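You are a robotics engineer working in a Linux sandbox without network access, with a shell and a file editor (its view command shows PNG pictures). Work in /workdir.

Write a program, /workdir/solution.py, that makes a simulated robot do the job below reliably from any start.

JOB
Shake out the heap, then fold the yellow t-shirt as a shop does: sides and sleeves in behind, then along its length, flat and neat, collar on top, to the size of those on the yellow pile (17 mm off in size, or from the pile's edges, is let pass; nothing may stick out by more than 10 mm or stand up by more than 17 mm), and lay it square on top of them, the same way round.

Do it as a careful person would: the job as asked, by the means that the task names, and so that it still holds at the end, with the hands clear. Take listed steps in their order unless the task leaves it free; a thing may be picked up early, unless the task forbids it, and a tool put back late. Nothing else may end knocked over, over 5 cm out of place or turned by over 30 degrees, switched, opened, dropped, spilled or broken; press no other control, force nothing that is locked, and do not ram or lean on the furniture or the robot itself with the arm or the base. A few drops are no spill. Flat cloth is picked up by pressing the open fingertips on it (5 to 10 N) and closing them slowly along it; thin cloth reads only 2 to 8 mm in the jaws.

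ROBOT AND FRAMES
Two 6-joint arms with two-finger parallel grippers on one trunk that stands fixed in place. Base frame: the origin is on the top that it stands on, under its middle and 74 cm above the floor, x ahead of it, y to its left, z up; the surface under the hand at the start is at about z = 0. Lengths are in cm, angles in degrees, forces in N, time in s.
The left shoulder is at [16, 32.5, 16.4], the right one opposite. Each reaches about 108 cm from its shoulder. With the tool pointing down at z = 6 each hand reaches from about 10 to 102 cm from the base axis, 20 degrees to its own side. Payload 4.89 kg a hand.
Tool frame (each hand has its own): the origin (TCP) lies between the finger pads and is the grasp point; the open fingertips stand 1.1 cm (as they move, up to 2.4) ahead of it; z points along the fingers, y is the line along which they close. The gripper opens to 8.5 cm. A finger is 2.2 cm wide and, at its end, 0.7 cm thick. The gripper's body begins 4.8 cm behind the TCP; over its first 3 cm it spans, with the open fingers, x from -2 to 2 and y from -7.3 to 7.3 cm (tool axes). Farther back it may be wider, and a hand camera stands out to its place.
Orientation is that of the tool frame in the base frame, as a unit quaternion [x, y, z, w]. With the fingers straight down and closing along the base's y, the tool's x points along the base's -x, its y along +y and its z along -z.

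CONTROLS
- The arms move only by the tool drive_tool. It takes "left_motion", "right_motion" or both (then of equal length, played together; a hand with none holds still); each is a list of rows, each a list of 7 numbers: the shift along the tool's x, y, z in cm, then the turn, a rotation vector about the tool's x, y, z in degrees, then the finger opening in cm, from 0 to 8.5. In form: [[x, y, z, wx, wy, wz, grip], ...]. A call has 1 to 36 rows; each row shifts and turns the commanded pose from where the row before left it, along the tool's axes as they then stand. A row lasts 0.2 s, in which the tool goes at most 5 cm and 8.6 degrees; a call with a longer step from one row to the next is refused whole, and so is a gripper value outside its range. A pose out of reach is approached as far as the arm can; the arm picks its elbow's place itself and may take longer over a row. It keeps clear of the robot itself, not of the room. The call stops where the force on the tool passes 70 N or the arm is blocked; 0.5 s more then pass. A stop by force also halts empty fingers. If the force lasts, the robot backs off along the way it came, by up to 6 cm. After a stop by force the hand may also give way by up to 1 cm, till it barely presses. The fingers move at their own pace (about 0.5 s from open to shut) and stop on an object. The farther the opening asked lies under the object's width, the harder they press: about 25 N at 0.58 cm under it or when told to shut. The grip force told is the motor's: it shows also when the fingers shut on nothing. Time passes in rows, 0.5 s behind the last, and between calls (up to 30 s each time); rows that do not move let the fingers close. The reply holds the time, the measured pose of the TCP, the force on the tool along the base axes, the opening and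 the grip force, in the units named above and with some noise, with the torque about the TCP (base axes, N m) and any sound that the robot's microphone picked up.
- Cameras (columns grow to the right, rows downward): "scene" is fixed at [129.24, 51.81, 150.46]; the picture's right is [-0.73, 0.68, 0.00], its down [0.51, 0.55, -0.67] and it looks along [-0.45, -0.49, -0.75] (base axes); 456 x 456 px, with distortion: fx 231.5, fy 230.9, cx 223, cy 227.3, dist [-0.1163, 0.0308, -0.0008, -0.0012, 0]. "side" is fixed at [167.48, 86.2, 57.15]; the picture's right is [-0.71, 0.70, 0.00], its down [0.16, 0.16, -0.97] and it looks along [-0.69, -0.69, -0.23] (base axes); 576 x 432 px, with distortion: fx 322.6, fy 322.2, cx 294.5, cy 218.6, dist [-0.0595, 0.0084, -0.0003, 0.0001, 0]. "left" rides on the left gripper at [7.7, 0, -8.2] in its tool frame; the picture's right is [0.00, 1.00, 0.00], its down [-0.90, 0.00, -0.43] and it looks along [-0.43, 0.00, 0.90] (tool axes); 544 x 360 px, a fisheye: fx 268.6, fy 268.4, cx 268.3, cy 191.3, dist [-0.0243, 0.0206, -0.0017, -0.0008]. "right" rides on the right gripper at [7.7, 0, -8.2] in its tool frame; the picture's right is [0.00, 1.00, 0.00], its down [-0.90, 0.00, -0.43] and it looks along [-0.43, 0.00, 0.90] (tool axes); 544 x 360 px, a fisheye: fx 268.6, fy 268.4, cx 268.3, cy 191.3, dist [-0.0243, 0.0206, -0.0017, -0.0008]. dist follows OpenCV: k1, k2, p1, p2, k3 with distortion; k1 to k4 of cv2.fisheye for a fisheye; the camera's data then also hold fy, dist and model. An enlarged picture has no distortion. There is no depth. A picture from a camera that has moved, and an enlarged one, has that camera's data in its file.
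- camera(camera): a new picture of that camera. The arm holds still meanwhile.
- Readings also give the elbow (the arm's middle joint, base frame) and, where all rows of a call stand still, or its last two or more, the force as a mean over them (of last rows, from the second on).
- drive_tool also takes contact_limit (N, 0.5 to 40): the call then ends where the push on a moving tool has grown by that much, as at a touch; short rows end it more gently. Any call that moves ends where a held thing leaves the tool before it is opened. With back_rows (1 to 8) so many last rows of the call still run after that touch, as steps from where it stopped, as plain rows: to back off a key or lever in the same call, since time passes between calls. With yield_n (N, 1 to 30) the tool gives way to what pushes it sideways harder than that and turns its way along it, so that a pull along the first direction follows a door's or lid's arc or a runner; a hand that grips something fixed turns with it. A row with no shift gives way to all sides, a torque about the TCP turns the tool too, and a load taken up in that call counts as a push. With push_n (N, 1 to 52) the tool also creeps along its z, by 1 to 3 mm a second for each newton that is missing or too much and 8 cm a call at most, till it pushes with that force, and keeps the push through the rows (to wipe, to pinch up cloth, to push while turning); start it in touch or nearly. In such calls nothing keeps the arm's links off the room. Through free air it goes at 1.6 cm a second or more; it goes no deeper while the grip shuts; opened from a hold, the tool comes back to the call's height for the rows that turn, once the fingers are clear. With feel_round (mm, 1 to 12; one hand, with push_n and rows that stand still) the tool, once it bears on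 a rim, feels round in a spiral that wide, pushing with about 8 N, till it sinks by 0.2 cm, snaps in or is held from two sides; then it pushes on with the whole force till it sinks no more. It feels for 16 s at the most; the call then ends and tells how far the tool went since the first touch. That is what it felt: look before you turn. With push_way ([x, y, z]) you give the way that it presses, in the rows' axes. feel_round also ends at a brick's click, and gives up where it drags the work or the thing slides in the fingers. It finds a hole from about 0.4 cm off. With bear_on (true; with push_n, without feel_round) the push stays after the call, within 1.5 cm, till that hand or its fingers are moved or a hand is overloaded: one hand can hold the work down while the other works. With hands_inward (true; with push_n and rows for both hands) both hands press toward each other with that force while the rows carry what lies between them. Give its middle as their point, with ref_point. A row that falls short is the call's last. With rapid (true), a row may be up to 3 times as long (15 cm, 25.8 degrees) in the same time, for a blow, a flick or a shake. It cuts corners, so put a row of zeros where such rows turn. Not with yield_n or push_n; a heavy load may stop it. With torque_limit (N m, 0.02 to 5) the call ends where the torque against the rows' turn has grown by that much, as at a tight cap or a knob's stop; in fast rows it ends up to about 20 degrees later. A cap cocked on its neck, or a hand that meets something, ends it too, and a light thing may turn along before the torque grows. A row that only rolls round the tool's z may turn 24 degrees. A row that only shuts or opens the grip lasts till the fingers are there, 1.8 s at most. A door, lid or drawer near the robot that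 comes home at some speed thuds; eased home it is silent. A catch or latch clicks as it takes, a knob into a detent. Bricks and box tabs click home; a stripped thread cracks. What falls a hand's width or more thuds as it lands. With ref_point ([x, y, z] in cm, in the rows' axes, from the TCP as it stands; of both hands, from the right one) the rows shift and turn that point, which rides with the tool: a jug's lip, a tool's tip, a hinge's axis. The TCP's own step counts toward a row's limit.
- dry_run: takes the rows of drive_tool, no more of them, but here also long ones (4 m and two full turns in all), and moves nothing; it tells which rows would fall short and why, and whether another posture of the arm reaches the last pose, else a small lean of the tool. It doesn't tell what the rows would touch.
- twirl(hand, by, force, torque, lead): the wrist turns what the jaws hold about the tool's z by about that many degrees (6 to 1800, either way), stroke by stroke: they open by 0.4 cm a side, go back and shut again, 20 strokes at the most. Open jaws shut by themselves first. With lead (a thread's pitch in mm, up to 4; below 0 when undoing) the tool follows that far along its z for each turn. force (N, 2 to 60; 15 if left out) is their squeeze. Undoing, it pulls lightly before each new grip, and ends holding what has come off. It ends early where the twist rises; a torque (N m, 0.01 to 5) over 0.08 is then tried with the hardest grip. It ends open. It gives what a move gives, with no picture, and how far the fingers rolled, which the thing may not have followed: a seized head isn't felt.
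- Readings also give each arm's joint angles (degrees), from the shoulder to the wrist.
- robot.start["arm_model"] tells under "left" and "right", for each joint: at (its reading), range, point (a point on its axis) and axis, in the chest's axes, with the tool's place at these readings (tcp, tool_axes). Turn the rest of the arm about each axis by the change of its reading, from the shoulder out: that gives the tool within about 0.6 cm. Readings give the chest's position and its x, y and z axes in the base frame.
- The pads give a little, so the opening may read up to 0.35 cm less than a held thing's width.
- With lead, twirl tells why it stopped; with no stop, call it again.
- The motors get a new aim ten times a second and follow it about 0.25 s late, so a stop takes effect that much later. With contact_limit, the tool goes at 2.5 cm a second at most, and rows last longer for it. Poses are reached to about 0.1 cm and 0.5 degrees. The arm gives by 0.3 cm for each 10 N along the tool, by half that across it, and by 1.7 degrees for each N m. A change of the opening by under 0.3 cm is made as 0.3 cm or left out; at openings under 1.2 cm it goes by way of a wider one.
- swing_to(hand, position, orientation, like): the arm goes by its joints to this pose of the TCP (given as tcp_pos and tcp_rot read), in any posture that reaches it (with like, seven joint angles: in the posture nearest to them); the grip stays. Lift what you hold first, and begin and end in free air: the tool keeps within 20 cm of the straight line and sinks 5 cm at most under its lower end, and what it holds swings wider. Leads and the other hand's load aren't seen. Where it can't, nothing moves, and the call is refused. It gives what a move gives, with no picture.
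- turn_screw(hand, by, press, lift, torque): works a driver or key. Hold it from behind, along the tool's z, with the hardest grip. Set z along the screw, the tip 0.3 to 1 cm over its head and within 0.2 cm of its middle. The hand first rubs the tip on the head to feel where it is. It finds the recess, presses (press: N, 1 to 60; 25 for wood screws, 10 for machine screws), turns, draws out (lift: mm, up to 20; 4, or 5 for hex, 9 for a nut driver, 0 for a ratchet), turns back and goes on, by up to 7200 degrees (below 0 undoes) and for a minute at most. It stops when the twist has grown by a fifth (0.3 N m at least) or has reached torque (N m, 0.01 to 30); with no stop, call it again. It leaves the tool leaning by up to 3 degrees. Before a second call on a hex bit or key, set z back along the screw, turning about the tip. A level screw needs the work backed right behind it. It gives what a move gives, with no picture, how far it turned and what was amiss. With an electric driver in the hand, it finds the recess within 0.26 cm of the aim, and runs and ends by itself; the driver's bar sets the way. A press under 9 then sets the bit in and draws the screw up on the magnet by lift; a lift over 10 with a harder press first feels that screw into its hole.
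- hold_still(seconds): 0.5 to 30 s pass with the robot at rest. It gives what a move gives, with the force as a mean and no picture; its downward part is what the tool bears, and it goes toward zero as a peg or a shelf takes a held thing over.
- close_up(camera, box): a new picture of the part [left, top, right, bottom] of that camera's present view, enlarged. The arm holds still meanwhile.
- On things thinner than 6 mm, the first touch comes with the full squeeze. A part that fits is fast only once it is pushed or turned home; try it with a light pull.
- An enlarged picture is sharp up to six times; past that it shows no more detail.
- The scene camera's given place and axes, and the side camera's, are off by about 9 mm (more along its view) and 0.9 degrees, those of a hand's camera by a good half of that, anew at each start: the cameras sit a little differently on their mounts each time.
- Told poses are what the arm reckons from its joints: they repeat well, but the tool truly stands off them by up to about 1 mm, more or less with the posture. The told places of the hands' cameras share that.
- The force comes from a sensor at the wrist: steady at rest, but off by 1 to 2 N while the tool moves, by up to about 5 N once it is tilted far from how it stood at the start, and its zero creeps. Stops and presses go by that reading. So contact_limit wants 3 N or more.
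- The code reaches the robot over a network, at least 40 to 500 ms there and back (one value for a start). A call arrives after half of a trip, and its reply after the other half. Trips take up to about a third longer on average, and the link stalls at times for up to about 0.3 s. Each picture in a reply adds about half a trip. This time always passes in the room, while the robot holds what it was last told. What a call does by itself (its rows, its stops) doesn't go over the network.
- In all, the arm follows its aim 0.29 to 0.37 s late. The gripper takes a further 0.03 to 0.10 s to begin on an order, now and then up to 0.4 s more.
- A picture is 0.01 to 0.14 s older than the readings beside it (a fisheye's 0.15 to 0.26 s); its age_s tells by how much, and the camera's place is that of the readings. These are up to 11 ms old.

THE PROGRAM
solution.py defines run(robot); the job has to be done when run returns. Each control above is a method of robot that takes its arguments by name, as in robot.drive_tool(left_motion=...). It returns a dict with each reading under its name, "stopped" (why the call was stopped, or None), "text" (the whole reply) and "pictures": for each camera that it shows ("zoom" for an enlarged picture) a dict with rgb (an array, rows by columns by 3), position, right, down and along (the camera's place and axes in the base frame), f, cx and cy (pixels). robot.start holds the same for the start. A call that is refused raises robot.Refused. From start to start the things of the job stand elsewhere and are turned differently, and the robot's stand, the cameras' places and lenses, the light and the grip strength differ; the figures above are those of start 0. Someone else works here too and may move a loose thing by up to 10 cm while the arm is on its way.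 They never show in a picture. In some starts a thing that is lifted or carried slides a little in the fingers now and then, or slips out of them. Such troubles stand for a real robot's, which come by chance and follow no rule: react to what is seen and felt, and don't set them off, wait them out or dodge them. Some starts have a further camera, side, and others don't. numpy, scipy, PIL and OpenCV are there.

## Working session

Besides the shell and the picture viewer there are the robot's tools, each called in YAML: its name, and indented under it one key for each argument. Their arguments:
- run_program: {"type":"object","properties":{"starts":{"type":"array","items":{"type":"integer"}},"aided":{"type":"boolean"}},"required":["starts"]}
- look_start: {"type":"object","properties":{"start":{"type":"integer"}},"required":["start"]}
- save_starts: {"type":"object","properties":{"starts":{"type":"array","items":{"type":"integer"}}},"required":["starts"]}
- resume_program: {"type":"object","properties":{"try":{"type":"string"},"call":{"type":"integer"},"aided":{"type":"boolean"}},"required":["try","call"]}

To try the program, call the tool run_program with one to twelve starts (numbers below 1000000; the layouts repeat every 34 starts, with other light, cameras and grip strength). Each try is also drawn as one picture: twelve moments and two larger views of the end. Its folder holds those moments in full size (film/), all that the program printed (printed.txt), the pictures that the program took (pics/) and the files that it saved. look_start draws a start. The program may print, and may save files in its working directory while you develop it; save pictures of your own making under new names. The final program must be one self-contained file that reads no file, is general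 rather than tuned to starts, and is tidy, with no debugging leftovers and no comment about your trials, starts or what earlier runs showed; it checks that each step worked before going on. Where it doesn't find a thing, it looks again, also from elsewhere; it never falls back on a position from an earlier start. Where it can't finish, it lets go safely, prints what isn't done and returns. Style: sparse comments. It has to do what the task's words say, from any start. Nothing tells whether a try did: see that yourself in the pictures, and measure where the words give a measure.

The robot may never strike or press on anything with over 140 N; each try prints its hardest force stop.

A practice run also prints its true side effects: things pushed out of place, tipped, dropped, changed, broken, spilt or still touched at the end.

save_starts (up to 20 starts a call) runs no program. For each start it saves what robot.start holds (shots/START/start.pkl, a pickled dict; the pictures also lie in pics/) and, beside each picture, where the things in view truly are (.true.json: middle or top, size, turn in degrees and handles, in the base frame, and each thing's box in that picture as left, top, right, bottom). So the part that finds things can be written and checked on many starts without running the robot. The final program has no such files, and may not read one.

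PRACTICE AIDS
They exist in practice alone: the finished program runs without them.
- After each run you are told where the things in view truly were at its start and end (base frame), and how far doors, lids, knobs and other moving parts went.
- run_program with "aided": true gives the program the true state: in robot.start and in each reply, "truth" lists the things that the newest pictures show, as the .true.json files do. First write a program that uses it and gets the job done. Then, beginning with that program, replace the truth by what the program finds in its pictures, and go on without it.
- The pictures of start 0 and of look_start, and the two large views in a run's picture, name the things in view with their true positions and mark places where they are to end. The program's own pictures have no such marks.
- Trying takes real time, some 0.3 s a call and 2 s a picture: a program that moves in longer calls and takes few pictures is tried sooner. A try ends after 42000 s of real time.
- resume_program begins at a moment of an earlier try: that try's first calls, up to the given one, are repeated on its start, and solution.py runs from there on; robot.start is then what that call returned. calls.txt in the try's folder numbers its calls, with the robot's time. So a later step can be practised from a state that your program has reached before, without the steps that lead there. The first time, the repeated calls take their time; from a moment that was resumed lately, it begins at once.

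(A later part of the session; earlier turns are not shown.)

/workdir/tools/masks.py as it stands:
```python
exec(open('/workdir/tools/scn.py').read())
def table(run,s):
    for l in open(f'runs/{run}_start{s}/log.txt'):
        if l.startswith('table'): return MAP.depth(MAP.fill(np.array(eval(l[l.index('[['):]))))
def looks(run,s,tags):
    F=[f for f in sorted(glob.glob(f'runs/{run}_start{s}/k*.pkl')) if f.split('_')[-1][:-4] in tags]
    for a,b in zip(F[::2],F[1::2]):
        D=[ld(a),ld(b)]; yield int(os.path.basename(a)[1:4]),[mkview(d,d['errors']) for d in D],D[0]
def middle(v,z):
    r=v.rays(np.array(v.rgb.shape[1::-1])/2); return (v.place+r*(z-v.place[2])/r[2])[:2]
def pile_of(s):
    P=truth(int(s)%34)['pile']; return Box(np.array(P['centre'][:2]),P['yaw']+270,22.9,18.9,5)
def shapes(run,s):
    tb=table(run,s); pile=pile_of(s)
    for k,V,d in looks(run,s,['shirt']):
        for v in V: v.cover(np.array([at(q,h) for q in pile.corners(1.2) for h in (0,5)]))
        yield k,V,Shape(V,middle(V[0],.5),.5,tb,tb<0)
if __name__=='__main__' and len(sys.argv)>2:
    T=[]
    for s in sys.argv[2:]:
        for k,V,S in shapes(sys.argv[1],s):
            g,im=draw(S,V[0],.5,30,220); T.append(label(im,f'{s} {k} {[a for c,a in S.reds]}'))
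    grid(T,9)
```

```bash
cd /workdir; sleep 20; tail -6 /tmp/s2.txt | cut -c1-250; cp -r src old/src015; cp solution.py /tmp/sol015.py; sed -i 's#open(.\/workdir\/solution.py.).read()#open(os.environ.get("SOL","/workdir/solution.py")).read()#' tools/sim.py; export OMP_NUM_THREADS=1; mkdir -p /tmp/fake; (for i in 5 25 19 6 12 15 20 0 1 3 4 7 8 9 10 11 13 14 16 17 18 21 22 23 24 26 27 29 30 31 33; do SOL=/tmp/sol015.py nice -n 19 timeout 900 python tools/sim.py $i > /tmp/fake/$i.txt 2>&1; done) > /dev/null 2>&1 &
sleep 200; tail -n 3 /tmp/fake/*.txt | cut -c1-250
```

```text
==> /tmp/fake/25.txt <==

==> /tmp/fake/5.txt <==
   FAKE -> done [45.8 22.2] -120.0 face 1.0
top covered 1.00 peak 2.43 jut -0.17 print [ 0.3  -0.11] [([36.0, 40.9], np.float64(26.5))]
== end 5 done clock 206 awake 53 minroom 2.8 cpu 81
```

```bash
cd /workdir; ps aux | grep sim.py | head; wc /tmp/s2.txt /tmp/fake/*; tail -n 5 /tmp/s2.txt /tmp/fake/25.txt | cut -c1-250
```

```text
agent     8568  0.0  0.0   7696  3224 ?        SN   18:39   0:00 timeout 900 python tools/sim.py 25
agent     8589  0.0  0.0   4320  2700 ?        S    18:42   0:00 grep sim.py
  52  652 4073 /tmp/s2.txt
   0    0    0 /tmp/fake/25.txt
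  59  711 4502 /tmp/fake/5.txt
 111 1363 8575 total
==> /tmp/s2.txt <==
stack [13.1  0.2] [345.   22.4  18.2] 16.5 [[[35.0, 2.0, 2.8, -105.0, 10.3, 7.6, 0.0], [31.2, -12.4, 2.8, 75.0, 5.1, -11.7, 0.0]]] [[27.0, -39.7, 8.8, -90.0, 35.0, 15.0, 0.0], [26.3, -53.2, 8.8, 90.0, 20.0, 20.0, 0.0]]
   placed at [[8.1, -6.8], [8.2, 6.9]]
   FAKE -> done [13.2  0.4] -15.0 face 1.0
top covered 1.00 peak 2.41 jut 0.05 print [0.26 0.42] [([28.4, -49.0], np.float64(22.9))]
== end 2 done clock 187 awake 40 minroom 2.9 cpu 64

==> /tmp/fake/25.txt <==
```

run_program:
  starts: [0,1,2,3,4,5,7,9,13,14,19,22]
  aided: true

```text
start 0: the program ran to its end; ended at 234 s after 77 calls; force stops 0; side effects: none; picture: runs/015_start0/film.png
truly, at the start (base frame, cm): yellow t-shirt middle [12.5, 18.5, 3.2], its own corners (two of the hem, then the upper outer ends) [[6.6, 23.7, 0.1], [12.4, 19.3, 0.1], [9.1, 8.0, 0.1], [14.1, 27.8, 0.1]], the middle of its top edge [16.9, 11.0, 0.5], 21% lying open; folded yellow t-shirt middle [33.2, 38.7, 3.9], turned 39.0 degrees; folded yellow t-shirt middle [34.0, 39.5, 1.8], turned 37.0 degrees; stock board middle [33.4, 38.9, 0.4], turned 38.0 degrees
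truly, at the end (base frame, cm): yellow t-shirt middle [16.6, 7.1, 0.9], its own corners (two of the hem, then the upper outer ends) [[6.3, -19.1, 1.5], [16.6, 4.7, 2.6], [32.7, 21.3, 0.3], [29.6, 1.2, 0.2]], the middle of its top edge [18.1, 24.6, 0.7], 44% lying open; folded yellow t-shirt middle [33.2, 38.7, 3.9], turned 39.0 degrees; folded yellow t-shirt middle [34.0, 39.5, 1.8], turned 37.0 degrees; stock board middle [33.4, 38.9, 0.4], turned 38.0 degrees; fern print tea towel middle [-30.9, -0.5, 2.9], its own corners [[-25.5, -10.5, 0.1], [-24.1, 1.7, 0.1], [-29.0, 6.2, 0.1], [-36.1, -8.0, 0.1]], 22% lying open; white glazed pot middle [44.9, 46.3, -16.8], turned 45.0 degrees

start 1: the program ran to its end; ended at 332 s after 131 calls; force stops 0; side effects: none; picture: runs/015_start1/film.png
truly, at the start (base frame, cm): yellow t-shirt middle [10.8, 17.6, 3.2], its own corners (two of the hem, then the upper outer ends) [[16.7, 12.3, 0.1], [11.0, 16.8, 0.1], [14.3, 28.0, 0.1], [9.2, 8.3, 0.1]], the middle of its top edge [6.5, 25.1, 0.5], 20% lying open; folded yellow t-shirt middle [41.6, 32.8, 3.9], turned 76.0 degrees; folded yellow t-shirt middle [42.0, 33.6, 1.8], turned 74.0 degrees; stock board middle [41.7, 33.1, 0.4], turned 75.0 degrees
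truly, at the end (base frame, cm): yellow t-shirt middle [43.8, 32.4, 6.3], its own corners (two of the hem, then the upper outer ends) [[33.8, 28.9, 6.2], [37.3, 40.4, 5.8], [40.8, 37.4, 5.7], [41.3, 34.9, 7.6]], the middle of its top edge [32.6, 34.9, 5.1], 29% lying open; folded yellow t-shirt middle [41.6, 32.8, 3.9], turned 76.0 degrees; folded yellow t-shirt middle [42.0, 33.6, 1.8], turned 74.0 degrees; stock board middle [41.7, 33.1, 0.4], turned 75.0 degrees

start 2: the program ran to its end; ended at 345 s after 130 calls; force stops 0; side effects: none; picture: runs/015_start2/film.png
truly, at the start (base frame, cm): yellow t-shirt middle [34.8, -10.1, 3.2], its own corners (two of the hem, then the upper outer ends) [[26.9, -10.5, 0.1], [34.1, -9.6, 0.1], [39.7, -19.9, 0.1], [29.3, -2.4, 0.1]], the middle of its top edge [43.2, -12.3, 0.5], 20% lying open; folded yellow t-shirt middle [33.4, -47.1, 3.9], turned -90.0 degrees; folded yellow t-shirt middle [33.6, -47.7, 1.8], turned -91.0 degrees; stock board middle [33.5, -47.4, 0.4], turned -90.0 degrees; fern print tea towel middle [51.4, 32.2, 2.9], its own corners [[40.6, 35.4, 0.1], [48.2, 25.8, 0.1], [54.9, 26.1, 0.1], [49.9, 41.2, 0.1]], 22% lying open
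truly, at the end (base frame, cm): yellow t-shirt middle [31.3, -47.5, 6.4], its own corners (two of the hem, then the upper outer ends) [[40.6, -42.4, 5.5], [40.6, -50.2, 5.5], [33.0, -48.2, 5.7], [32.0, -48.7, 8.1]], the middle of its top edge [42.6, -49.1, 5.1], 26% lying open; folded yellow t-shirt middle [33.4, -47.1, 3.9], turned -90.0 degrees; folded yellow t-shirt middle [33.6, -47.7, 1.8], turned -91.0 degrees; stock board middle [33.4, -47.4, 0.4], turned -90.0 degrees; fern print tea towel middle [51.4, 32.2, 2.9], its own corners [[40.6, 35.4, 0.1], [48.2, 25.8, 0.1], [54.9, 26.1, 0.1], [49.9, 41.2, 0.1]], 22% lying open
Beginning again: no free way for the arms
Beginning again: the shirt does not lie neatly on the pile

start 3: the program ran to its end; ended at 371 s after 132 calls; force stops 0; side effects: none; picture: runs/015_start3/film.png
truly, at the start (base frame, cm): yellow t-shirt middle [10.8, 17.6, 3.2], its own corners (two of the hem, then the upper outer ends) [[16.7, 12.3, 0.1], [11.0, 16.8, 0.1], [14.3, 28.0, 0.1], [9.2, 8.3, 0.1]], the middle of its top edge [6.5, 25.1, 0.5], 20% lying open; folded yellow t-shirt middle [34.2, 44.1, 3.9], turned 33.0 degrees; folded yellow t-shirt middle [35.0, 44.7, 1.8], turned 31.0 degrees; stock board middle [34.5, 44.2, 0.4], turned 32.0 degrees
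truly, at the end (base frame, cm): yellow t-shirt middle [35.2, 43.8, 6.3], its own corners (two of the hem, then the upper outer ends) [[26.7, 49.5, 6.2], [36.0, 56.3, 5.5], [38.2, 50.5, 6.6], [28.2, 43.3, 6.0]], the middle of its top edge [29.2, 53.6, 5.3], 28% lying open; folded yellow t-shirt middle [34.2, 44.1, 3.9], turned 33.0 degrees; folded yellow t-shirt middle [35.0, 44.7, 1.8], turned 31.0 degrees; stock board middle [34.5, 44.2, 0.4], turned 32.0 degrees

start 4: the program ran to its end; ended at 391 s after 139 calls; force stops 0; side effects: none; picture: runs/015_start4/film.png
truly, at the start (base frame, cm): yellow t-shirt middle [10.8, 17.6, 3.2], its own corners (two of the hem, then the upper outer ends) [[16.7, 12.3, 0.1], [11.0, 16.8, 0.1], [14.3, 28.0, 0.1], [9.2, 8.3, 0.1]], the middle of its top edge [6.5, 25.1, 0.5], 20% lying open; folded yellow t-shirt middle [34.4, 38.4, 3.9], turned 60.0 degrees; folded yellow t-shirt middle [34.2, 38.7, 1.8], turned 59.0 degrees; stock board middle [34.6, 38.7, 0.4], turned 60.0 degrees
truly, at the end (base frame, cm): yellow t-shirt middle [35.1, 38.5, 6.2], its own corners (two of the hem, then the upper outer ends) [[25.5, 39.2, 5.5], [32.5, 52.5, 5.9], [35.5, 43.0, 6.0], [30.8, 36.8, 5.6]], the middle of its top edge [25.5, 44.5, 5.1], 30% lying open; folded yellow t-shirt middle [34.4, 38.4, 3.9], turned 60.0 degrees; folded yellow t-shirt middle [34.2, 38.7, 1.8], turned 59.0 degrees; stock board middle [34.6, 38.7, 0.4], turned 60.0 degrees
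Beginning again: the shirt does not lie neatly on the pile

start 5: the program ran to its end; ended at 350 s after 137 calls; force stops 0; side effects: none; picture: runs/015_start5/film.png
truly, at the start (base frame, cm): yellow t-shirt middle [10.8, 17.6, 3.2], its own corners (two of the hem, then the upper outer ends) [[16.7, 12.3, 0.1], [11.0, 16.8, 0.1], [14.3, 28.0, 0.1], [9.2, 8.3, 0.1]], the middle of its top edge [6.5, 25.1, 0.5], 20% lying open; folded yellow t-shirt middle [31.2, 42.3, 3.9], turned 55.0 degrees; folded yellow t-shirt middle [30.8, 42.5, 1.8], turned 53.0 degrees; stock board middle [31.3, 42.6, 0.4], turned 54.0 degrees
truly, at the end (base frame, cm): yellow t-shirt middle [31.8, 41.1, 6.2], its own corners (two of the hem, then the upper outer ends) [[19.3, 40.3, 6.0], [27.7, 49.7, 6.2], [29.0, 45.2, 5.9], [25.5, 37.5, 6.8]], the middle of its top edge [22.1, 47.5, 5.1], 29% lying open; folded yellow t-shirt middle [31.2, 42.3, 3.9], turned 55.0 degrees; folded yellow t-shirt middle [30.8, 42.5, 1.8], turned 53.0 degrees; stock board middle [31.3, 42.6, 0.4], turned 54.0 degrees
truly, parts that move: brown carton right bottom flap turns from 90 (shut) to 0 (open) degrees: -0 at the start, -0 to -0 on the way, -0 at the end

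start 7: the program ran to its end; ended at 265 s after 88 calls; force stops 0; side effects: none; picture: runs/015_start7/film.png
truly, at the start (base frame, cm): yellow t-shirt middle [10.8, 17.6, 3.2], its own corners (two of the hem, then the upper outer ends) [[16.7, 12.3, 0.1], [11.0, 16.8, 0.1], [14.3, 28.0, 0.1], [9.2, 8.3, 0.1]], the middle of its top edge [6.5, 25.1, 0.5], 20% lying open; folded yellow t-shirt middle [41.6, 36.9, 3.9], turned 33.0 degrees; folded yellow t-shirt middle [42.3, 37.5, 1.8], turned 31.0 degrees; stock board middle [41.8, 37.1, 0.4], turned 32.0 degrees
truly, at the end (base frame, cm): yellow t-shirt middle [22.6, 1.6, 0.5], its own corners (two of the hem, then the upper outer ends) [[-1.1, -12.9, 0.5], [27.7, -7.0, 0.9], [26.7, 28.9, 0.6], [33.2, -18.0, 0.5]], the middle of its top edge [38.6, 7.1, 0.2], 65% lying open; folded yellow t-shirt middle [41.6, 36.9, 3.9], turned 33.0 degrees; folded yellow t-shirt middle [42.3, 37.5, 1.8], turned 31.0 degrees; stock board middle [41.8, 37.1, 0.4], turned 32.0 degrees; brown carton left wall middle [2.5, -8.8, -18.7], turned to 2.0 degrees (shut 90.0, open 0.0); brown carton left bottom flap middle [8.3, -14.7, -18.7], turned to 0.0 degrees (shut 90.0, open 0.0); gift tag box middle [-6.0, -24.4, -17.7], turned 48.0 degrees; order tray middle [-11.0, -22.3, -18.9], turned 45.0 degrees; fern print tea towel middle [-30.9, -0.5, 2.9], its own corners [[-25.5, -10.5, 0.1], [-24.1, 1.7, 0.1], [-29.0, 6.2, 0.1], [-36.1, -8.0, 0.1]], 22% lying open; brown carton back wall middle [14.5, 3.2, -18.4], turned to 178.0 degrees (shut 90.0, open 0.0); brown carton back bottom flap middle [20.6, -2.9, -18.4], turned to 0.0 degrees (shut 90.0, open 0.0); white glazed pot middle [44.9, 46.3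, -16.8], turned 45.0 degrees; gift tray middle [49.2, 38.5, -18.5], turned 45.0 degrees; green glazed pot middle [56.9, 34.3, -16.8], turned 45.0 degrees; lower roller middle [0.2, -16.8, -33.6], turned 45.0 degrees; top roller middle [-4.5, -22.8, -33.6], turned 45.0 degrees
truly, parts that move: brown carton back wall turns from 90 (shut) to 0 (open) degrees: 178 at the start, 178 to 178 on the way, 178 at the end; brown carton back bottom flap turns from 90 (shut) to 0 (open) degrees: 0 at the start, 0 to 0 on the way, 0 at the end; brown carton left wall turns from 90 (shut) to 0 (open) degrees: 2 at the start, 2 to 2 on the way, 2 at the end; brown carton left bottom flap turns from 90 (shut) to 0 (open) degrees: 0 at the start, 0 to 0 on the way, 0 at the end

start 9: the program ran to its end; ended at 361 s after 130 calls; force stops 0; side effects: none; picture: runs/015_start9/film.png
truly, at the start (base frame, cm): yellow t-shirt middle [44.8, -10.1, 3.2], its own corners (two of the hem, then the upper outer ends) [[36.9, -10.5, 0.1], [44.1, -9.6, 0.1], [49.7, -19.9, 0.1], [39.3, -2.4, 0.1]], the middle of its top edge [53.2, -12.3, 0.5], 20% lying open; folded yellow t-shirt middle [42.3, -44.8, 3.9], turned -58.0 degrees; fern print tea towel middle [61.4, 32.2, 2.9], its own corners [[50.6, 35.4, 0.1], [58.2, 25.8, 0.1], [64.9, 26.1, 0.1], [59.9, 41.2, 0.1]], 22% lying open; folded yellow t-shirt middle [42.6, -45.5, 1.8], turned -60.0 degrees; stock board middle [42.5, -45.0, 0.4], turned -59.0 degrees
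truly, at the end (base frame, cm): yellow t-shirt middle [41.6, -45.3, 6.2], its own corners (two of the hem, then the upper outer ends) [[48.0, -37.1, 6.5], [52.5, -45.8, 5.8], [41.1, -47.0, 6.1], [46.4, -41.8, 6.6]], the middle of its top edge [51.4, -39.1, 5.2], 29% lying open; folded yellow t-shirt middle [42.3, -44.8, 3.9], turned -58.0 degrees; folded yellow t-shirt middle [42.6, -45.5, 1.8], turned -60.0 degrees; stock board middle [42.5, -45.0, 0.4], turned -59.0 degrees

start 13: the program ran to its end; ended at 355 s after 134 calls; force stops 0; side effects: none; picture: runs/015_start13/film.png
truly, at the start (base frame, cm): yellow t-shirt middle [10.8, 17.6, 3.2], its own corners (two of the hem, then the upper outer ends) [[16.7, 12.3, 0.1], [11.0, 16.8, 0.1], [14.2, 28.0, 0.1], [9.2, 8.3, 0.1]], the middle of its top edge [6.4, 25.1, 0.5], 20% lying open; folded yellow t-shirt middle [34.6, 38.0, 3.9], turned 31.0 degrees; folded yellow t-shirt middle [35.2, 38.4, 1.8], turned 29.0 degrees; stock board middle [34.8, 38.1, 0.4], turned 30.0 degrees
truly, at the end (base frame, cm): yellow t-shirt middle [34.9, 37.1, 6.2], its own corners (two of the hem, then the upper outer ends) [[23.3, 40.8, 5.7], [35.9, 48.4, 5.4], [38.9, 41.3, 6.7], [33.9, 41.7, 6.0]], the middle of its top edge [28.2, 47.1, 5.2], 30% lying open; folded yellow t-shirt middle [34.6, 37.9, 3.9], turned 31.0 degrees; folded yellow t-shirt middle [35.2, 38.4, 1.8], turned 29.0 degrees; stock board middle [34.8, 38.1, 0.4], turned 30.0 degrees

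start 14: the program ran to its end; ended at 334 s after 141 calls; force stops 0; side effects: none; picture: runs/015_start14/film.png
truly, at the start (base frame, cm): yellow t-shirt middle [34.2, -11.9, 3.2], its own corners (two of the hem, then the upper outer ends) [[42.1, -11.5, 0.1], [34.9, -12.4, 0.1], [29.3, -2.1, 0.1], [39.7, -19.6, 0.1]], the middle of its top edge [25.8, -9.7, 0.5], 21% lying open; folded yellow t-shirt middle [35.7, -50.1, 3.9], turned -66.0 degrees; folded yellow t-shirt middle [36.0, -50.7, 1.8], turned -68.0 degrees; stock board middle [35.8, -50.4, 0.4], turned -67.0 degrees; fern print tea towel middle [51.4, 32.2, 2.9], its own corners [[40.6, 35.4, 0.1], [48.2, 25.8, 0.1], [54.9, 26.1, 0.1], [49.9, 41.2, 0.1]], 22% lying open
truly, at the end (base frame, cm): yellow t-shirt middle [32.7, -50.6, 6.4], its own corners (two of the hem, then the upper outer ends) [[38.1, -43.0, 5.4], [44.4, -52.4, 5.3], [31.6, -47.8, 6.3], [33.0, -45.3, 7.0]], the middle of its top edge [43.7, -45.7, 5.1], 27% lying open; folded yellow t-shirt middle [35.7, -50.1, 3.9], turned -66.0 degrees; folded yellow t-shirt middle [36.0, -50.8, 1.8], turned -68.0 degrees; fern print tea towel middle [51.4, 32.2, 2.9], its own corners [[40.6, 35.4, 0.1], [48.2, 25.8, 0.1], [54.9, 26.1, 0.1], [49.9, 41.2, 0.1]], 22% lying open; stock board middle [35.8, -50.4, 0.4], turned -67.0 degrees

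start 19: the program ran to its end; ended at 299 s after 117 calls; force stops 0; side effects: none; picture: runs/015_start19/film.png
truly, at the start (base frame, cm): yellow t-shirt middle [44.2, -11.9, 3.2], its own corners (two of the hem, then the upper outer ends) [[52.1, -11.5, 0.1], [44.9, -12.4, 0.1], [39.3, -2.1, 0.1], [49.7, -19.6, 0.1]], the middle of its top edge [35.8, -9.7, 0.5], 21% lying open; folded yellow t-shirt middle [47.6, -46.6, 3.9], turned -117.0 degrees; fern print tea towel middle [61.4, 32.2, 2.9], its own corners [[50.6, 35.4, 0.1], [58.2, 25.8, 0.1], [64.9, 26.1, 0.1], [59.9, 41.2, 0.1]], 22% lying open; folded yellow t-shirt middle [47.3, -46.6, 1.8], turned -119.0 degrees; stock board middle [47.5, -46.8, 0.4], turned -118.0 degrees
truly, at the end (base frame, cm): yellow t-shirt middle [46.2, -46.3, 6.5], its own corners (two of the hem, then the upper outer ends) [[57.4, -47.8, 5.4], [50.7, -52.1, 6.5], [45.5, -48.8, 6.6], [46.4, -49.8, 7.9]], the middle of its top edge [56.6, -51.6, 5.1], 27% lying open; folded yellow t-shirt middle [47.6, -46.6, 3.9], turned -117.0 degrees; folded yellow t-shirt middle [47.3, -46.6, 1.8], turned -119.0 degrees; stock board middle [47.5, -46.8, 0.4], turned -118.0 degrees; red glazed pot middle [32.5, -49.0, -16.8], turned -90.0 degrees; white glazed pot middle [41.0, -54.5, -16.8], turned -90.0 degrees; gift tray middle [32.5, -52.0, -18.5], turned -90.0 degrees
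truly, parts that move: brown carton back bottom flap turns from 90 (shut) to 0 (open) degrees: 0 at the start, 0 to 0 on the way, 0 at the end; brown carton left bottom flap turns from 90 (shut) to 0 (open) degrees: 0 at the start, 0 to 0 on the way, 0 at the end
Beginning again: the shirt does not lie neatly on the pile

start 22: the program ran to its end; ended at 311 s after 131 calls; force stops 0; side effects: none; picture: runs/015_start22/film.png
truly, at the start (base frame, cm): yellow t-shirt middle [10.8, 17.6, 3.2], its own corners (two of the hem, then the upper outer ends) [[16.7, 12.3, 0.1], [11.0, 16.8, 0.1], [14.3, 28.0, 0.1], [9.2, 8.3, 0.1]], the middle of its top edge [6.5, 25.1, 0.5], 20% lying open; folded yellow t-shirt middle [35.5, 41.9, 3.9], turned 49.0 degrees; folded yellow t-shirt middle [35.4, 42.4, 1.8], turned 47.0 degrees; stock board middle [35.7, 42.1, 0.4], turned 48.0 degrees
truly, at the end (base frame, cm): yellow t-shirt middle [35.2, 41.3, 6.2], its own corners (two of the hem, then the upper outer ends) [[23.4, 44.0, 5.0], [31.4, 51.8, 6.2], [36.8, 48.1, 6.1], [29.1, 38.8, 5.9]], the middle of its top edge [25.6, 47.8, 5.0], 28% lying open; folded yellow t-shirt middle [35.5, 41.9, 3.9], turned 49.0 degrees; folded yellow t-shirt middle [35.4, 42.4, 1.8], turned 47.0 degrees; stock board middle [35.7, 42.1, 0.4], turned 48.0 degrees
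```

```bash
cd /workdir; for s in 0 1 2 3 4 5 7 9 13 14 19 22; do echo "=== $s"; grep -E "^(hem \[|   tucked|plan|gap|strip|box|top|AGAIN|TROUBLE|BUDGET|SHORT)| end \[" runs/015_start$s/log.txt | sed -E 's/ pinch .*//' | cut -c1-150; done; tail -qn1 /tmp/fake/*.txt
```

```text
=== 0
hem [-26.   19.3] 4.7 miss 1.45 red side 0.0
plan tips 31.0 (240, 150) lay [28. 20.] 90 -1
hem [-26.7  -9.9] 7.4 miss 1.02 red side 0.0
plan tips 10.3 (180, 60) lay [11.  3.] 165 -1
gap 49.5
hem [-9.6  1.1] 359.9 miss 0.77 red side 0.0
plan tips 8.7 (0, 270) lay [11.  3.] 165 -1
gap 47.8
BUDGET
=== 1
hem [48.3 12.3] 176.9 miss 1.42 red side 0.0
plan tips 21.1 (240, 150) lay [33. 16.] 75 -1
gap 51.5
hem [36.7 31.8] 255.9 miss 0.19 red side 3.1543514082288833
   tucked 11.5 top 13.0 reach 23.5 -23.6
plan hem 50.1 (0, 0) lay [ 44. -19.] -45 1
gap 30.8
hem [15.2 11.5] 315.6 miss 0.25 red side 0.0
   tucked 2.6 top 1.7 reach 22.3 -23.8
plan hem 35.2 (180, 0) lay [ 23. -19.] -120 1
gap 30.6
hem [41.  17.5] 243.3 miss 0.28 red side 0.0
   tucked 1.0 top 1.3 reach 22.9 -21.1
strip [42.8 14.6] [239.   44.4  17.7   0.4] [17.5 17.7 17.7 17.7 17.6 17.6 17.4 17.4 17.5 17.7 17.8 17.9 18.  18.
box [42.4 14.3] [239.   22.1  19.1   0.4 237.3]
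    31 end [[33.8, 28.9, 6.2], [37.3, 40.4, 5.8], [40.8, 37.4, 5.7], [41.3, 34.9, 7.6]] [32.6, 34.9, 5.1] 0.29 8.6 real=4068
top covered 1.00 peak 3.00 jut 0.93 print [-0.33  0.66] [([45.6, 34.1], np.float64(33.3))]
=== 2
hem [58.7 17.9] 223.6 miss 1.37 red side 0.0
plan tips 10.7 (180, 0) lay [ 35. -24.] -90 1
AGAIN no free way for the arms
hem [59.4 17.6] 221.9 miss 1.4 red side 0.0
plan tips 10.7 (180, 30) lay [ 35. -24.] -90 1
gap 45.3
hem [ 34.2 -40.7] 87.7 miss 0.25 red side 0.0
   tucked 9.8 top 12.4 reach 23.2 -23.8
plan hem 9.4 (0, 0) lay [57. -5.] 0 1
gap 30.7
hem [14.9 -3.6] -1.9 miss 0.21 red side 0.0
   tucked 0.6 top 0.8 reach 20.3 -21.4
strip [16.2 -2.4] [-4.4 43.4 16.7  0.5] [16.7 16.8 16.9 16.9 16.6 16.5 16.3 16.3 16.5 16.6 16.7 16.7 16.9 16.8
box [16.8 -2.6] [-4.4 21.8 17.5  0.3 -6.3]
    33 end [[40.6, -42.4, 5.5], [40.6, -50.2, 5.5], [33.0, -48.2, 5.7], [32.0, -48.7, 8.1]] [42.6, -49.1, 5.1] 0.26 9.0 real=3924
top covered 1.00 peak 10.53 jut 0.51 print [-0.04  1.76] [([29.6, -50.3], np.float64(29.6))]
AGAIN the shirt does not lie neatly on the pile
BUDGET
=== 3
hem [-25.5  12.9] 361.2 miss 1.35 red side 0.0
plan tips 17.3 (180, 90) lay [32. 22.] 90 1
gap 42.8
hem [33.6 34.5] 267.1 miss 0.22 red side 3.083288716921223
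   tucked 7.9 top 10.2 reach 22.1 -22.3
plan hem 23.7 (0, 0) lay [57. 17.] 30 1
gap 31.2
hem [21.6 -4.3] 31.8 miss 0.2 red side 0.0
   tucked 1.3 top 0.5 reach 22.9 -22.7
plan hem 22.7 (0, 0) lay [57. 17.] 30 1
gap 30.6
hem [18.9 -3.2] 29.6 miss 0.06 red side 0.0
   tucked 0.1 top 0.2 reach 19.4 -19.3
strip [19.8 -2. ] [28.8 43.4 18.7  0.6] [18.6 19.2 19.3 19.2 19.1 19.  18.8 18.7 18.9 18.7 18.6 18.5 18.4 18.2
box [20.6 -1.5] [28.8 21.5 18.9  0.6 29.3]
    31 end [[26.7, 49.5, 6.2], [36.0, 56.3, 5.5], [38.2, 50.5, 6.6], [28.2, 43.3, 6.0]] [29.2, 53.6, 5.3] 0.28 8.5 real=4524
top covered 0.99 peak 3.24 jut 1.67 print [-1.04 -0.55] [([37.0, 42.3], np.float64(32.4))]
=== 4
hem [48.9 22.8] 180.7 miss 1.41 red side 0.0
plan tips 26.0 (240, 150) lay [32. 22.] 90 -1
gap 50.0
hem [32.1 37.1] 272.0 miss 0.25 red side 2.8298988501103706
   tucked 9.3 top 12.1 reach 23.9 -23.8
plan hem 35.7 (0, 0) lay [51.  7.] 15 1
gap 30.8
hem [11.4 -3.5] 14.1 miss 0.16 red side 0.0
   tucked 0.6 top 0.2 reach 23.6 -23.2
plan hem 35.1 (0, 0) lay [51.  7.] 15 1
gap 30.2
hem [10.9 -3.2] 15.3 miss 0.14 red side 0.0
   tucked 0.6 top 0.8 reach 19.7 -20.6
strip [12.7 -2.5] [14.4 43.1 18.7  0.5] [18.6 18.6 18.8 18.9 19.  18.7 18.6 18.6 18.7 18.7 18.6 18.7 18.7 18.7
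box [13.4 -2.3] [14.4 21.6 19.2  0.4 15.5]
    33 end [[25.5, 39.2, 5.5], [32.5, 52.5, 5.9], [35.5, 43.0, 6.0], [30.8, 36.8, 5.6]] [25.5, 44.5, 5.1] 0.3 8.1 real=4459
top covered 1.00 peak 3.14 jut 2.65 print [-1.52 -0.87] [([37.0, 37.7], np.float64(27.6))]
AGAIN the shirt does not lie neatly on the pile
BUDGET
=== 5
hem [-25.3  14.3] 358.9 miss 1.39 red side 0.0
plan tips 17.5 (180, 90) lay [32. 22.] 90 1
gap 42.8
hem [33.1 34.8] 267.8 miss 0.23 red side 2.3394457272313147
   tucked 7.5 top 10.2 reach 21.9 -22.0
plan hem 14.7 (0, 0) lay [ 25. -17.] -120 -1
gap 31.4
hem [45.7 19.9] 238.4 miss 0.34 red side 0.0
   tucked 1.9 top 0.6 reach 22.6 -19.9
plan hem 16.8 (0, 0) lay [ 25. -17.] -120 -1
gap 31.4
hem [46.6 19.1] 240.6 miss 0.1 red side 0.0
   tucked 0.3 top 1.2 reach 20.6 -22.1
strip [45.5 18.1] [241.5  43.8  18.6   0.4] [19.  18.9 19.1 18.9 18.9 18.7 18.6 18.5 18.6 18.5 18.5 18.5 18.6 18.6
box [44.9 17.7] [241.5  22.3  19.3   0.6 240.7]
    31 end [[19.3, 40.3, 6.0], [27.7, 49.7, 6.2], [29.0, 45.2, 5.9], [25.5, 37.5, 6.8]] [22.1, 47.5, 5.1] 0.29 8.3 real=4436
top covered 1.00 peak 3.58 jut 1.35 print [-0.89 -0.33] [([34.2, 41.6], np.float64(41.1))]
=== 7
hem [-25.5  13. ] 0.7 miss 1.38 red side 0.0
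plan tips 17.6 (240, 270) lay [16.  6.] 150 -1
hem [-25.    5.7] 371.0 miss 1.39 red side 0.0
plan tips 12.3 (150, 30) lay [16.  6.] 150 -1
gap 27.1
hem [ 21.1 -21.5] 55.7 miss 1.74 red side 16.56007032973466
plan tips 9.2 (180, 0) lay [16.  6.] 150 -1
gap 49.6
hem [19.9 31.6] 265.3 miss 0.75 red side 3.7896515336787284
plan tips 9.4 (60, 60) lay [16.  6.] 150 -1
gap 50.5
BUDGET
=== 9
hem [64.9 21.5] 232.3 miss 1.38 red side 0.0
plan tips 4.8 (180, 0) lay [ 46. -21.] -75 1
gap 43.8
hem [ 56.2 -37.2] 107.9 miss 0.28 red side 2.4164434426391574
   tucked 9.9 top 13.5 reach 24.1 -19.0
plan hem 6.7 (0, 0) lay [ 57. -10.] -30 1
gap 30.2
hem [21.1 10.5] 329.9 miss 0.04 red side 0.0
   tucked 0.9 top 0.4 reach 23.0 -23.3
plan hem 6.9 (0, 0) lay [ 57. -10.] -30 1
gap 30.1
hem [20.2 10.8] 331.5 miss 0.09 red side 0.0
   tucked 0.3 top 0.4 reach 19.8 -20.4
strip [21.5 10.1] [329.6  43.3  19.8   0.6] [18.5 19.5 20.2 20.1 20.  19.8 19.8 19.8 20.  19.9 19.9 19.9 19.8 19.8
box [22.4  9.7] [329.6  21.6  20.    0.4 329.1]
    31 end [[48.0, -37.1, 6.5], [52.5, -45.8, 5.8], [41.1, -47.0, 6.1], [46.4, -41.8, 6.6]] [51.4, -39.1, 5.2] 0.29 8.6 real=4277
top covered 1.00 peak 3.49 jut 1.02 print [-0.82 -1.17] [([39.9, -46.8], np.float64(35.3))]
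=== 13
hem [-27.   17.6] 6.9 miss 1.39 red side 0.0
plan tips 23.7 (180, 90) lay [38. 12.] 60 1
gap 47.5
hem [48.3 23.9] 237.8 miss 0.19 red side 2.824584204902284
   tucked 6.9 top 6.9 reach 23.1 -24.5
plan hem 26.2 (0, 0) lay [54. 12.] 30 1
gap 31.4
hem [19.  -8.7] 30.8 miss 0.09 red side 0.0
   tucked 1.6 top 0.2 reach 21.2 -20.4
plan hem 22.9 (0, 0) lay [54. 12.] 30 1
gap 30.2
hem [17.7 -9.1] 33.1 miss 0.19 red side 0.0
   tucked 0.7 top 0.7 reach 23.3 -19.7
strip [19.5 -8.9] [33.8 43.1 19.2  0.7] [17.  18.4 18.9 19.1 19.  18.9 18.9 19.  19.2 19.2 19.2 19.2 19.3 19.4
box [20.2 -8.9] [33.8 22.4 19.6  0.3 33. ]
    31 end [[23.3, 40.8, 5.7], [35.9, 48.4, 5.4], [38.9, 41.3, 6.7], [33.9, 41.7, 6.0]] [28.2, 47.1, 5.2] 0.3 8.5 real=4398
top covered 0.99 peak 3.42 jut 1.59 print [-1.65 -0.97] [([36.2, 36.1], np.float64(31.9))]
=== 14
hem [ 14.5 -44. ] 52.7 miss 1.37 red side 0.0
plan tips 10.7 (180, 0) lay [ 35. -24.] -90 1
gap 45.4
hem [ 35.6 -39.1] 93.8 miss 0.28 red side 3.2529581434038906
   tucked 8.6 top 12.7 reach 24.7 -24.4
plan hem 10.7 (180, 0) lay [57. -2.] 0 1
gap 31.2
hem [14.4 -2. ] 359.4 miss 0.18 red side 0.0
   tucked 2.8 top 1.0 reach 22.9 -19.7
plan hem 9.8 (180, 0) lay [57. -2.] 0 1
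gap 30.2
hem [14.3 -1.9] 358.5 miss 0.11 red side 0.0
   tucked 0.4 top 0.7 reach 19.7 -23.9
strip [15.9  2. ] [3.522e+02 4.350e+01 1.780e+01 3.000e-01] [16.2 17.  17.4 17.5 17.4 17.5 17.4 17.7 17.7 17.8 17.8 17.7 17.8 17.8
box [16.5  1.8] [3.522e+02 2.160e+01 1.840e+01 3.000e-01 3.538e+02]
    33 end [[38.1, -43.0, 5.4], [44.4, -52.4, 5.3], [31.6, -47.8, 6.3], [33.0, -45.3, 7.0]] [43.7, -45.7, 5.1] 0.27 8.8 real=4379
top covered 0.99 peak 4.11 jut 1.44 print [-0.28 -0.96] [([32.3, -51.7], np.float64(38.0))]
=== 19
hem [71.9 14.8] 230.3 miss 1.44 red side 0.0
plan tips 4.8 (180, 0) lay [ 46. -21.] -75 1
gap 44.6
hem [ 49.7 -38.5] 106.7 miss 0.17 red side -2.173675716061154
   tucked 10.1 top 14.8 reach 23.9 -23.7
plan hem 5.0 (0, 0) lay [57. -7.] -30 1
gap 30.4
hem [21.2 14.7] 328.5 miss 0.24 red side 0.0
   tucked 1.7 top 2.0 reach 23.4 -20.8
strip [23.4 12.8] [329.2  42.8  17.9   0.6] [17.6 17.6 18.4 17.9 17.9 17.7 17.7 17.7 17.7 17.9 17.9 18.  18.  18.1
box [24.2 12.4] [329.2  21.1  18.2   1.1 327.5]
    29 end [[57.4, -47.8, 5.4], [50.7, -52.1, 6.5], [45.5, -48.8, 6.6], [46.4, -49.8, 7.9]] [56.6, -51.6, 5.1] 0.27 9.1 real=3684
top covered 0.99 peak 4.03 jut 0.38 print [-2.58 -0.97] [([45.7, -46.2], np.float64(37.9))]
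AGAIN the shirt does not lie neatly on the pile
BUDGET
=== 22
hem [-25.3  15.1] 358.1 miss 1.38 red side 0.0
plan tips 16.9 (180, 90) lay [32. 22.] 90 1
gap 43.1
hem [33.5 34.5] 267.8 miss 0.25 red side 2.8413835235888647
   tucked 8.1 top 10.2 reach 22.3 -22.9
plan hem 28.5 (0, 0) lay [ 25. -17.] -120 -1
gap 31.0
hem [43.4 18.7] 243.7 miss 0.13 red side 0.0
   tucked 0.6 top 0.7 reach 23.5 -18.8
plan hem 32.9 (0, 0) lay [ 25. -17.] -120 -1
gap 31.9
hem [45.1 21. ] 239.7 miss 0.14 red side 0.0
   tucked 0.3 top 0.8 reach 21.2 -19.4
strip [43.7 20.9] [240.9  44.1  18.9   0.4] [17.  18.3 18.9 19.1 18.9 18.9 18.8 19.  19.2 19.2 19.1 19.1 18.9 19.
box [42.8 20.1] [240.9  21.5  19.3   0.3 241.4]
    31 end [[23.4, 44.0, 5.0], [31.4, 51.8, 6.2], [36.8, 48.1, 6.1], [29.1, 38.8, 5.9]] [25.6, 47.8, 5.0] 0.28 8.4 real=3961
top covered 1.00 peak 3.29 jut 1.90 print [-1.49 -1.8 ] [([37.3, 40.2], np.float64(35.2))]
== end 0 done clock 183 awake 42 minroom 3.2 cpu 68
== end 1 done clock 280 awake 50 minroom 3.5 cpu 92
== end 10 done clock 184 awake 39 minroom 2.8 cpu 55
== end 11 done clock 216 awake 51 minroom 2.5 cpu 63
== end 12 rect clock 911 awake 256 minroom 3.7 cpu 176
== end 13 done clock 216 awake 50 minroom 2.8 cpu 74
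== end 14 done clock 186 awake 40 minroom 2.9 cpu 60
== end 15 rect clock 913 awake 256 minroom 3.7 cpu 145
== end 16 done clock 186 awake 41 minroom 2.9 cpu 62
== end 17 done clock 204 awake 50 minroom 3.6 cpu 69
== end 18 done clock 188 awake 41 minroom 2.8 cpu 69
== end 19 done clock 209 awake 50 minroom 2.5 cpu 71
== end 20 rect clock 1163 awake 270 minroom 3.0 cpu 188
== end 21 done clock 204 awake 49 minroom 2.5 cpu 63
== end 22 done clock 178 awake 40 minroom 2.9 cpu 68
== end 23 done clock 239 awake 51 minroom 2.8 cpu 88
== end 24 done clock 193 awake 40 minroom 3.5 cpu 77
== end 25 rect clock 1439 awake 509 minroom 4.0 cpu 305
== end 26 done clock 177 awake 38 minroom 3.6 cpu 56
== end 27 done clock 244 awake 50 minroom 2.8 cpu 70
== end 29 done clock 211 awake 49 minroom 4.5 cpu 62
== end 3 done clock 218 awake 52 minroom 2.8 cpu 73
== end 30 done clock 267 awake 39 minroom 2.8 cpu 96
== end 31 done clock 216 awake 53 minroom 2.8 cpu 72
== end 33 done clock 227 awake 51 minroom 2.8 cpu 61
== end 4 done clock 196 awake 39 minroom 3.8 cpu 64
== end 5 done clock 206 awake 53 minroom 2.8 cpu 81
== end 6 done clock 190 awake 41 minroom 2.8 cpu 312
== end 7 done clock 234 awake 51 minroom 2.8 cpu 79
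== end 8 done clock 183 awake 40 minroom 3.5 cpu 63
== end 9 done clock 208 awake 48 minroom 3.0 cpu 65
```

```bash
cd /workdir; export OMP_NUM_THREADS=1; python tools/fin.py 015 1 2 3 4 5
```

```text
1 29 relief p10/50/90/99 [6.4 7.1 7.8 8.1]
2 13 relief p10/50/90/99 [4.5 4.8 5.2 5.4]
2 31 relief p10/50/90/99 [6.1 7.7 8.8 9. ]
3 29 relief p10/50/90/99 [6.4 7.4 7.9 8.1]
4 31 relief p10/50/90/99 [6.5 7.2 7.8 7.9]
5 29 relief p10/50/90/99 [7.  7.7 8.1 8.4]
```

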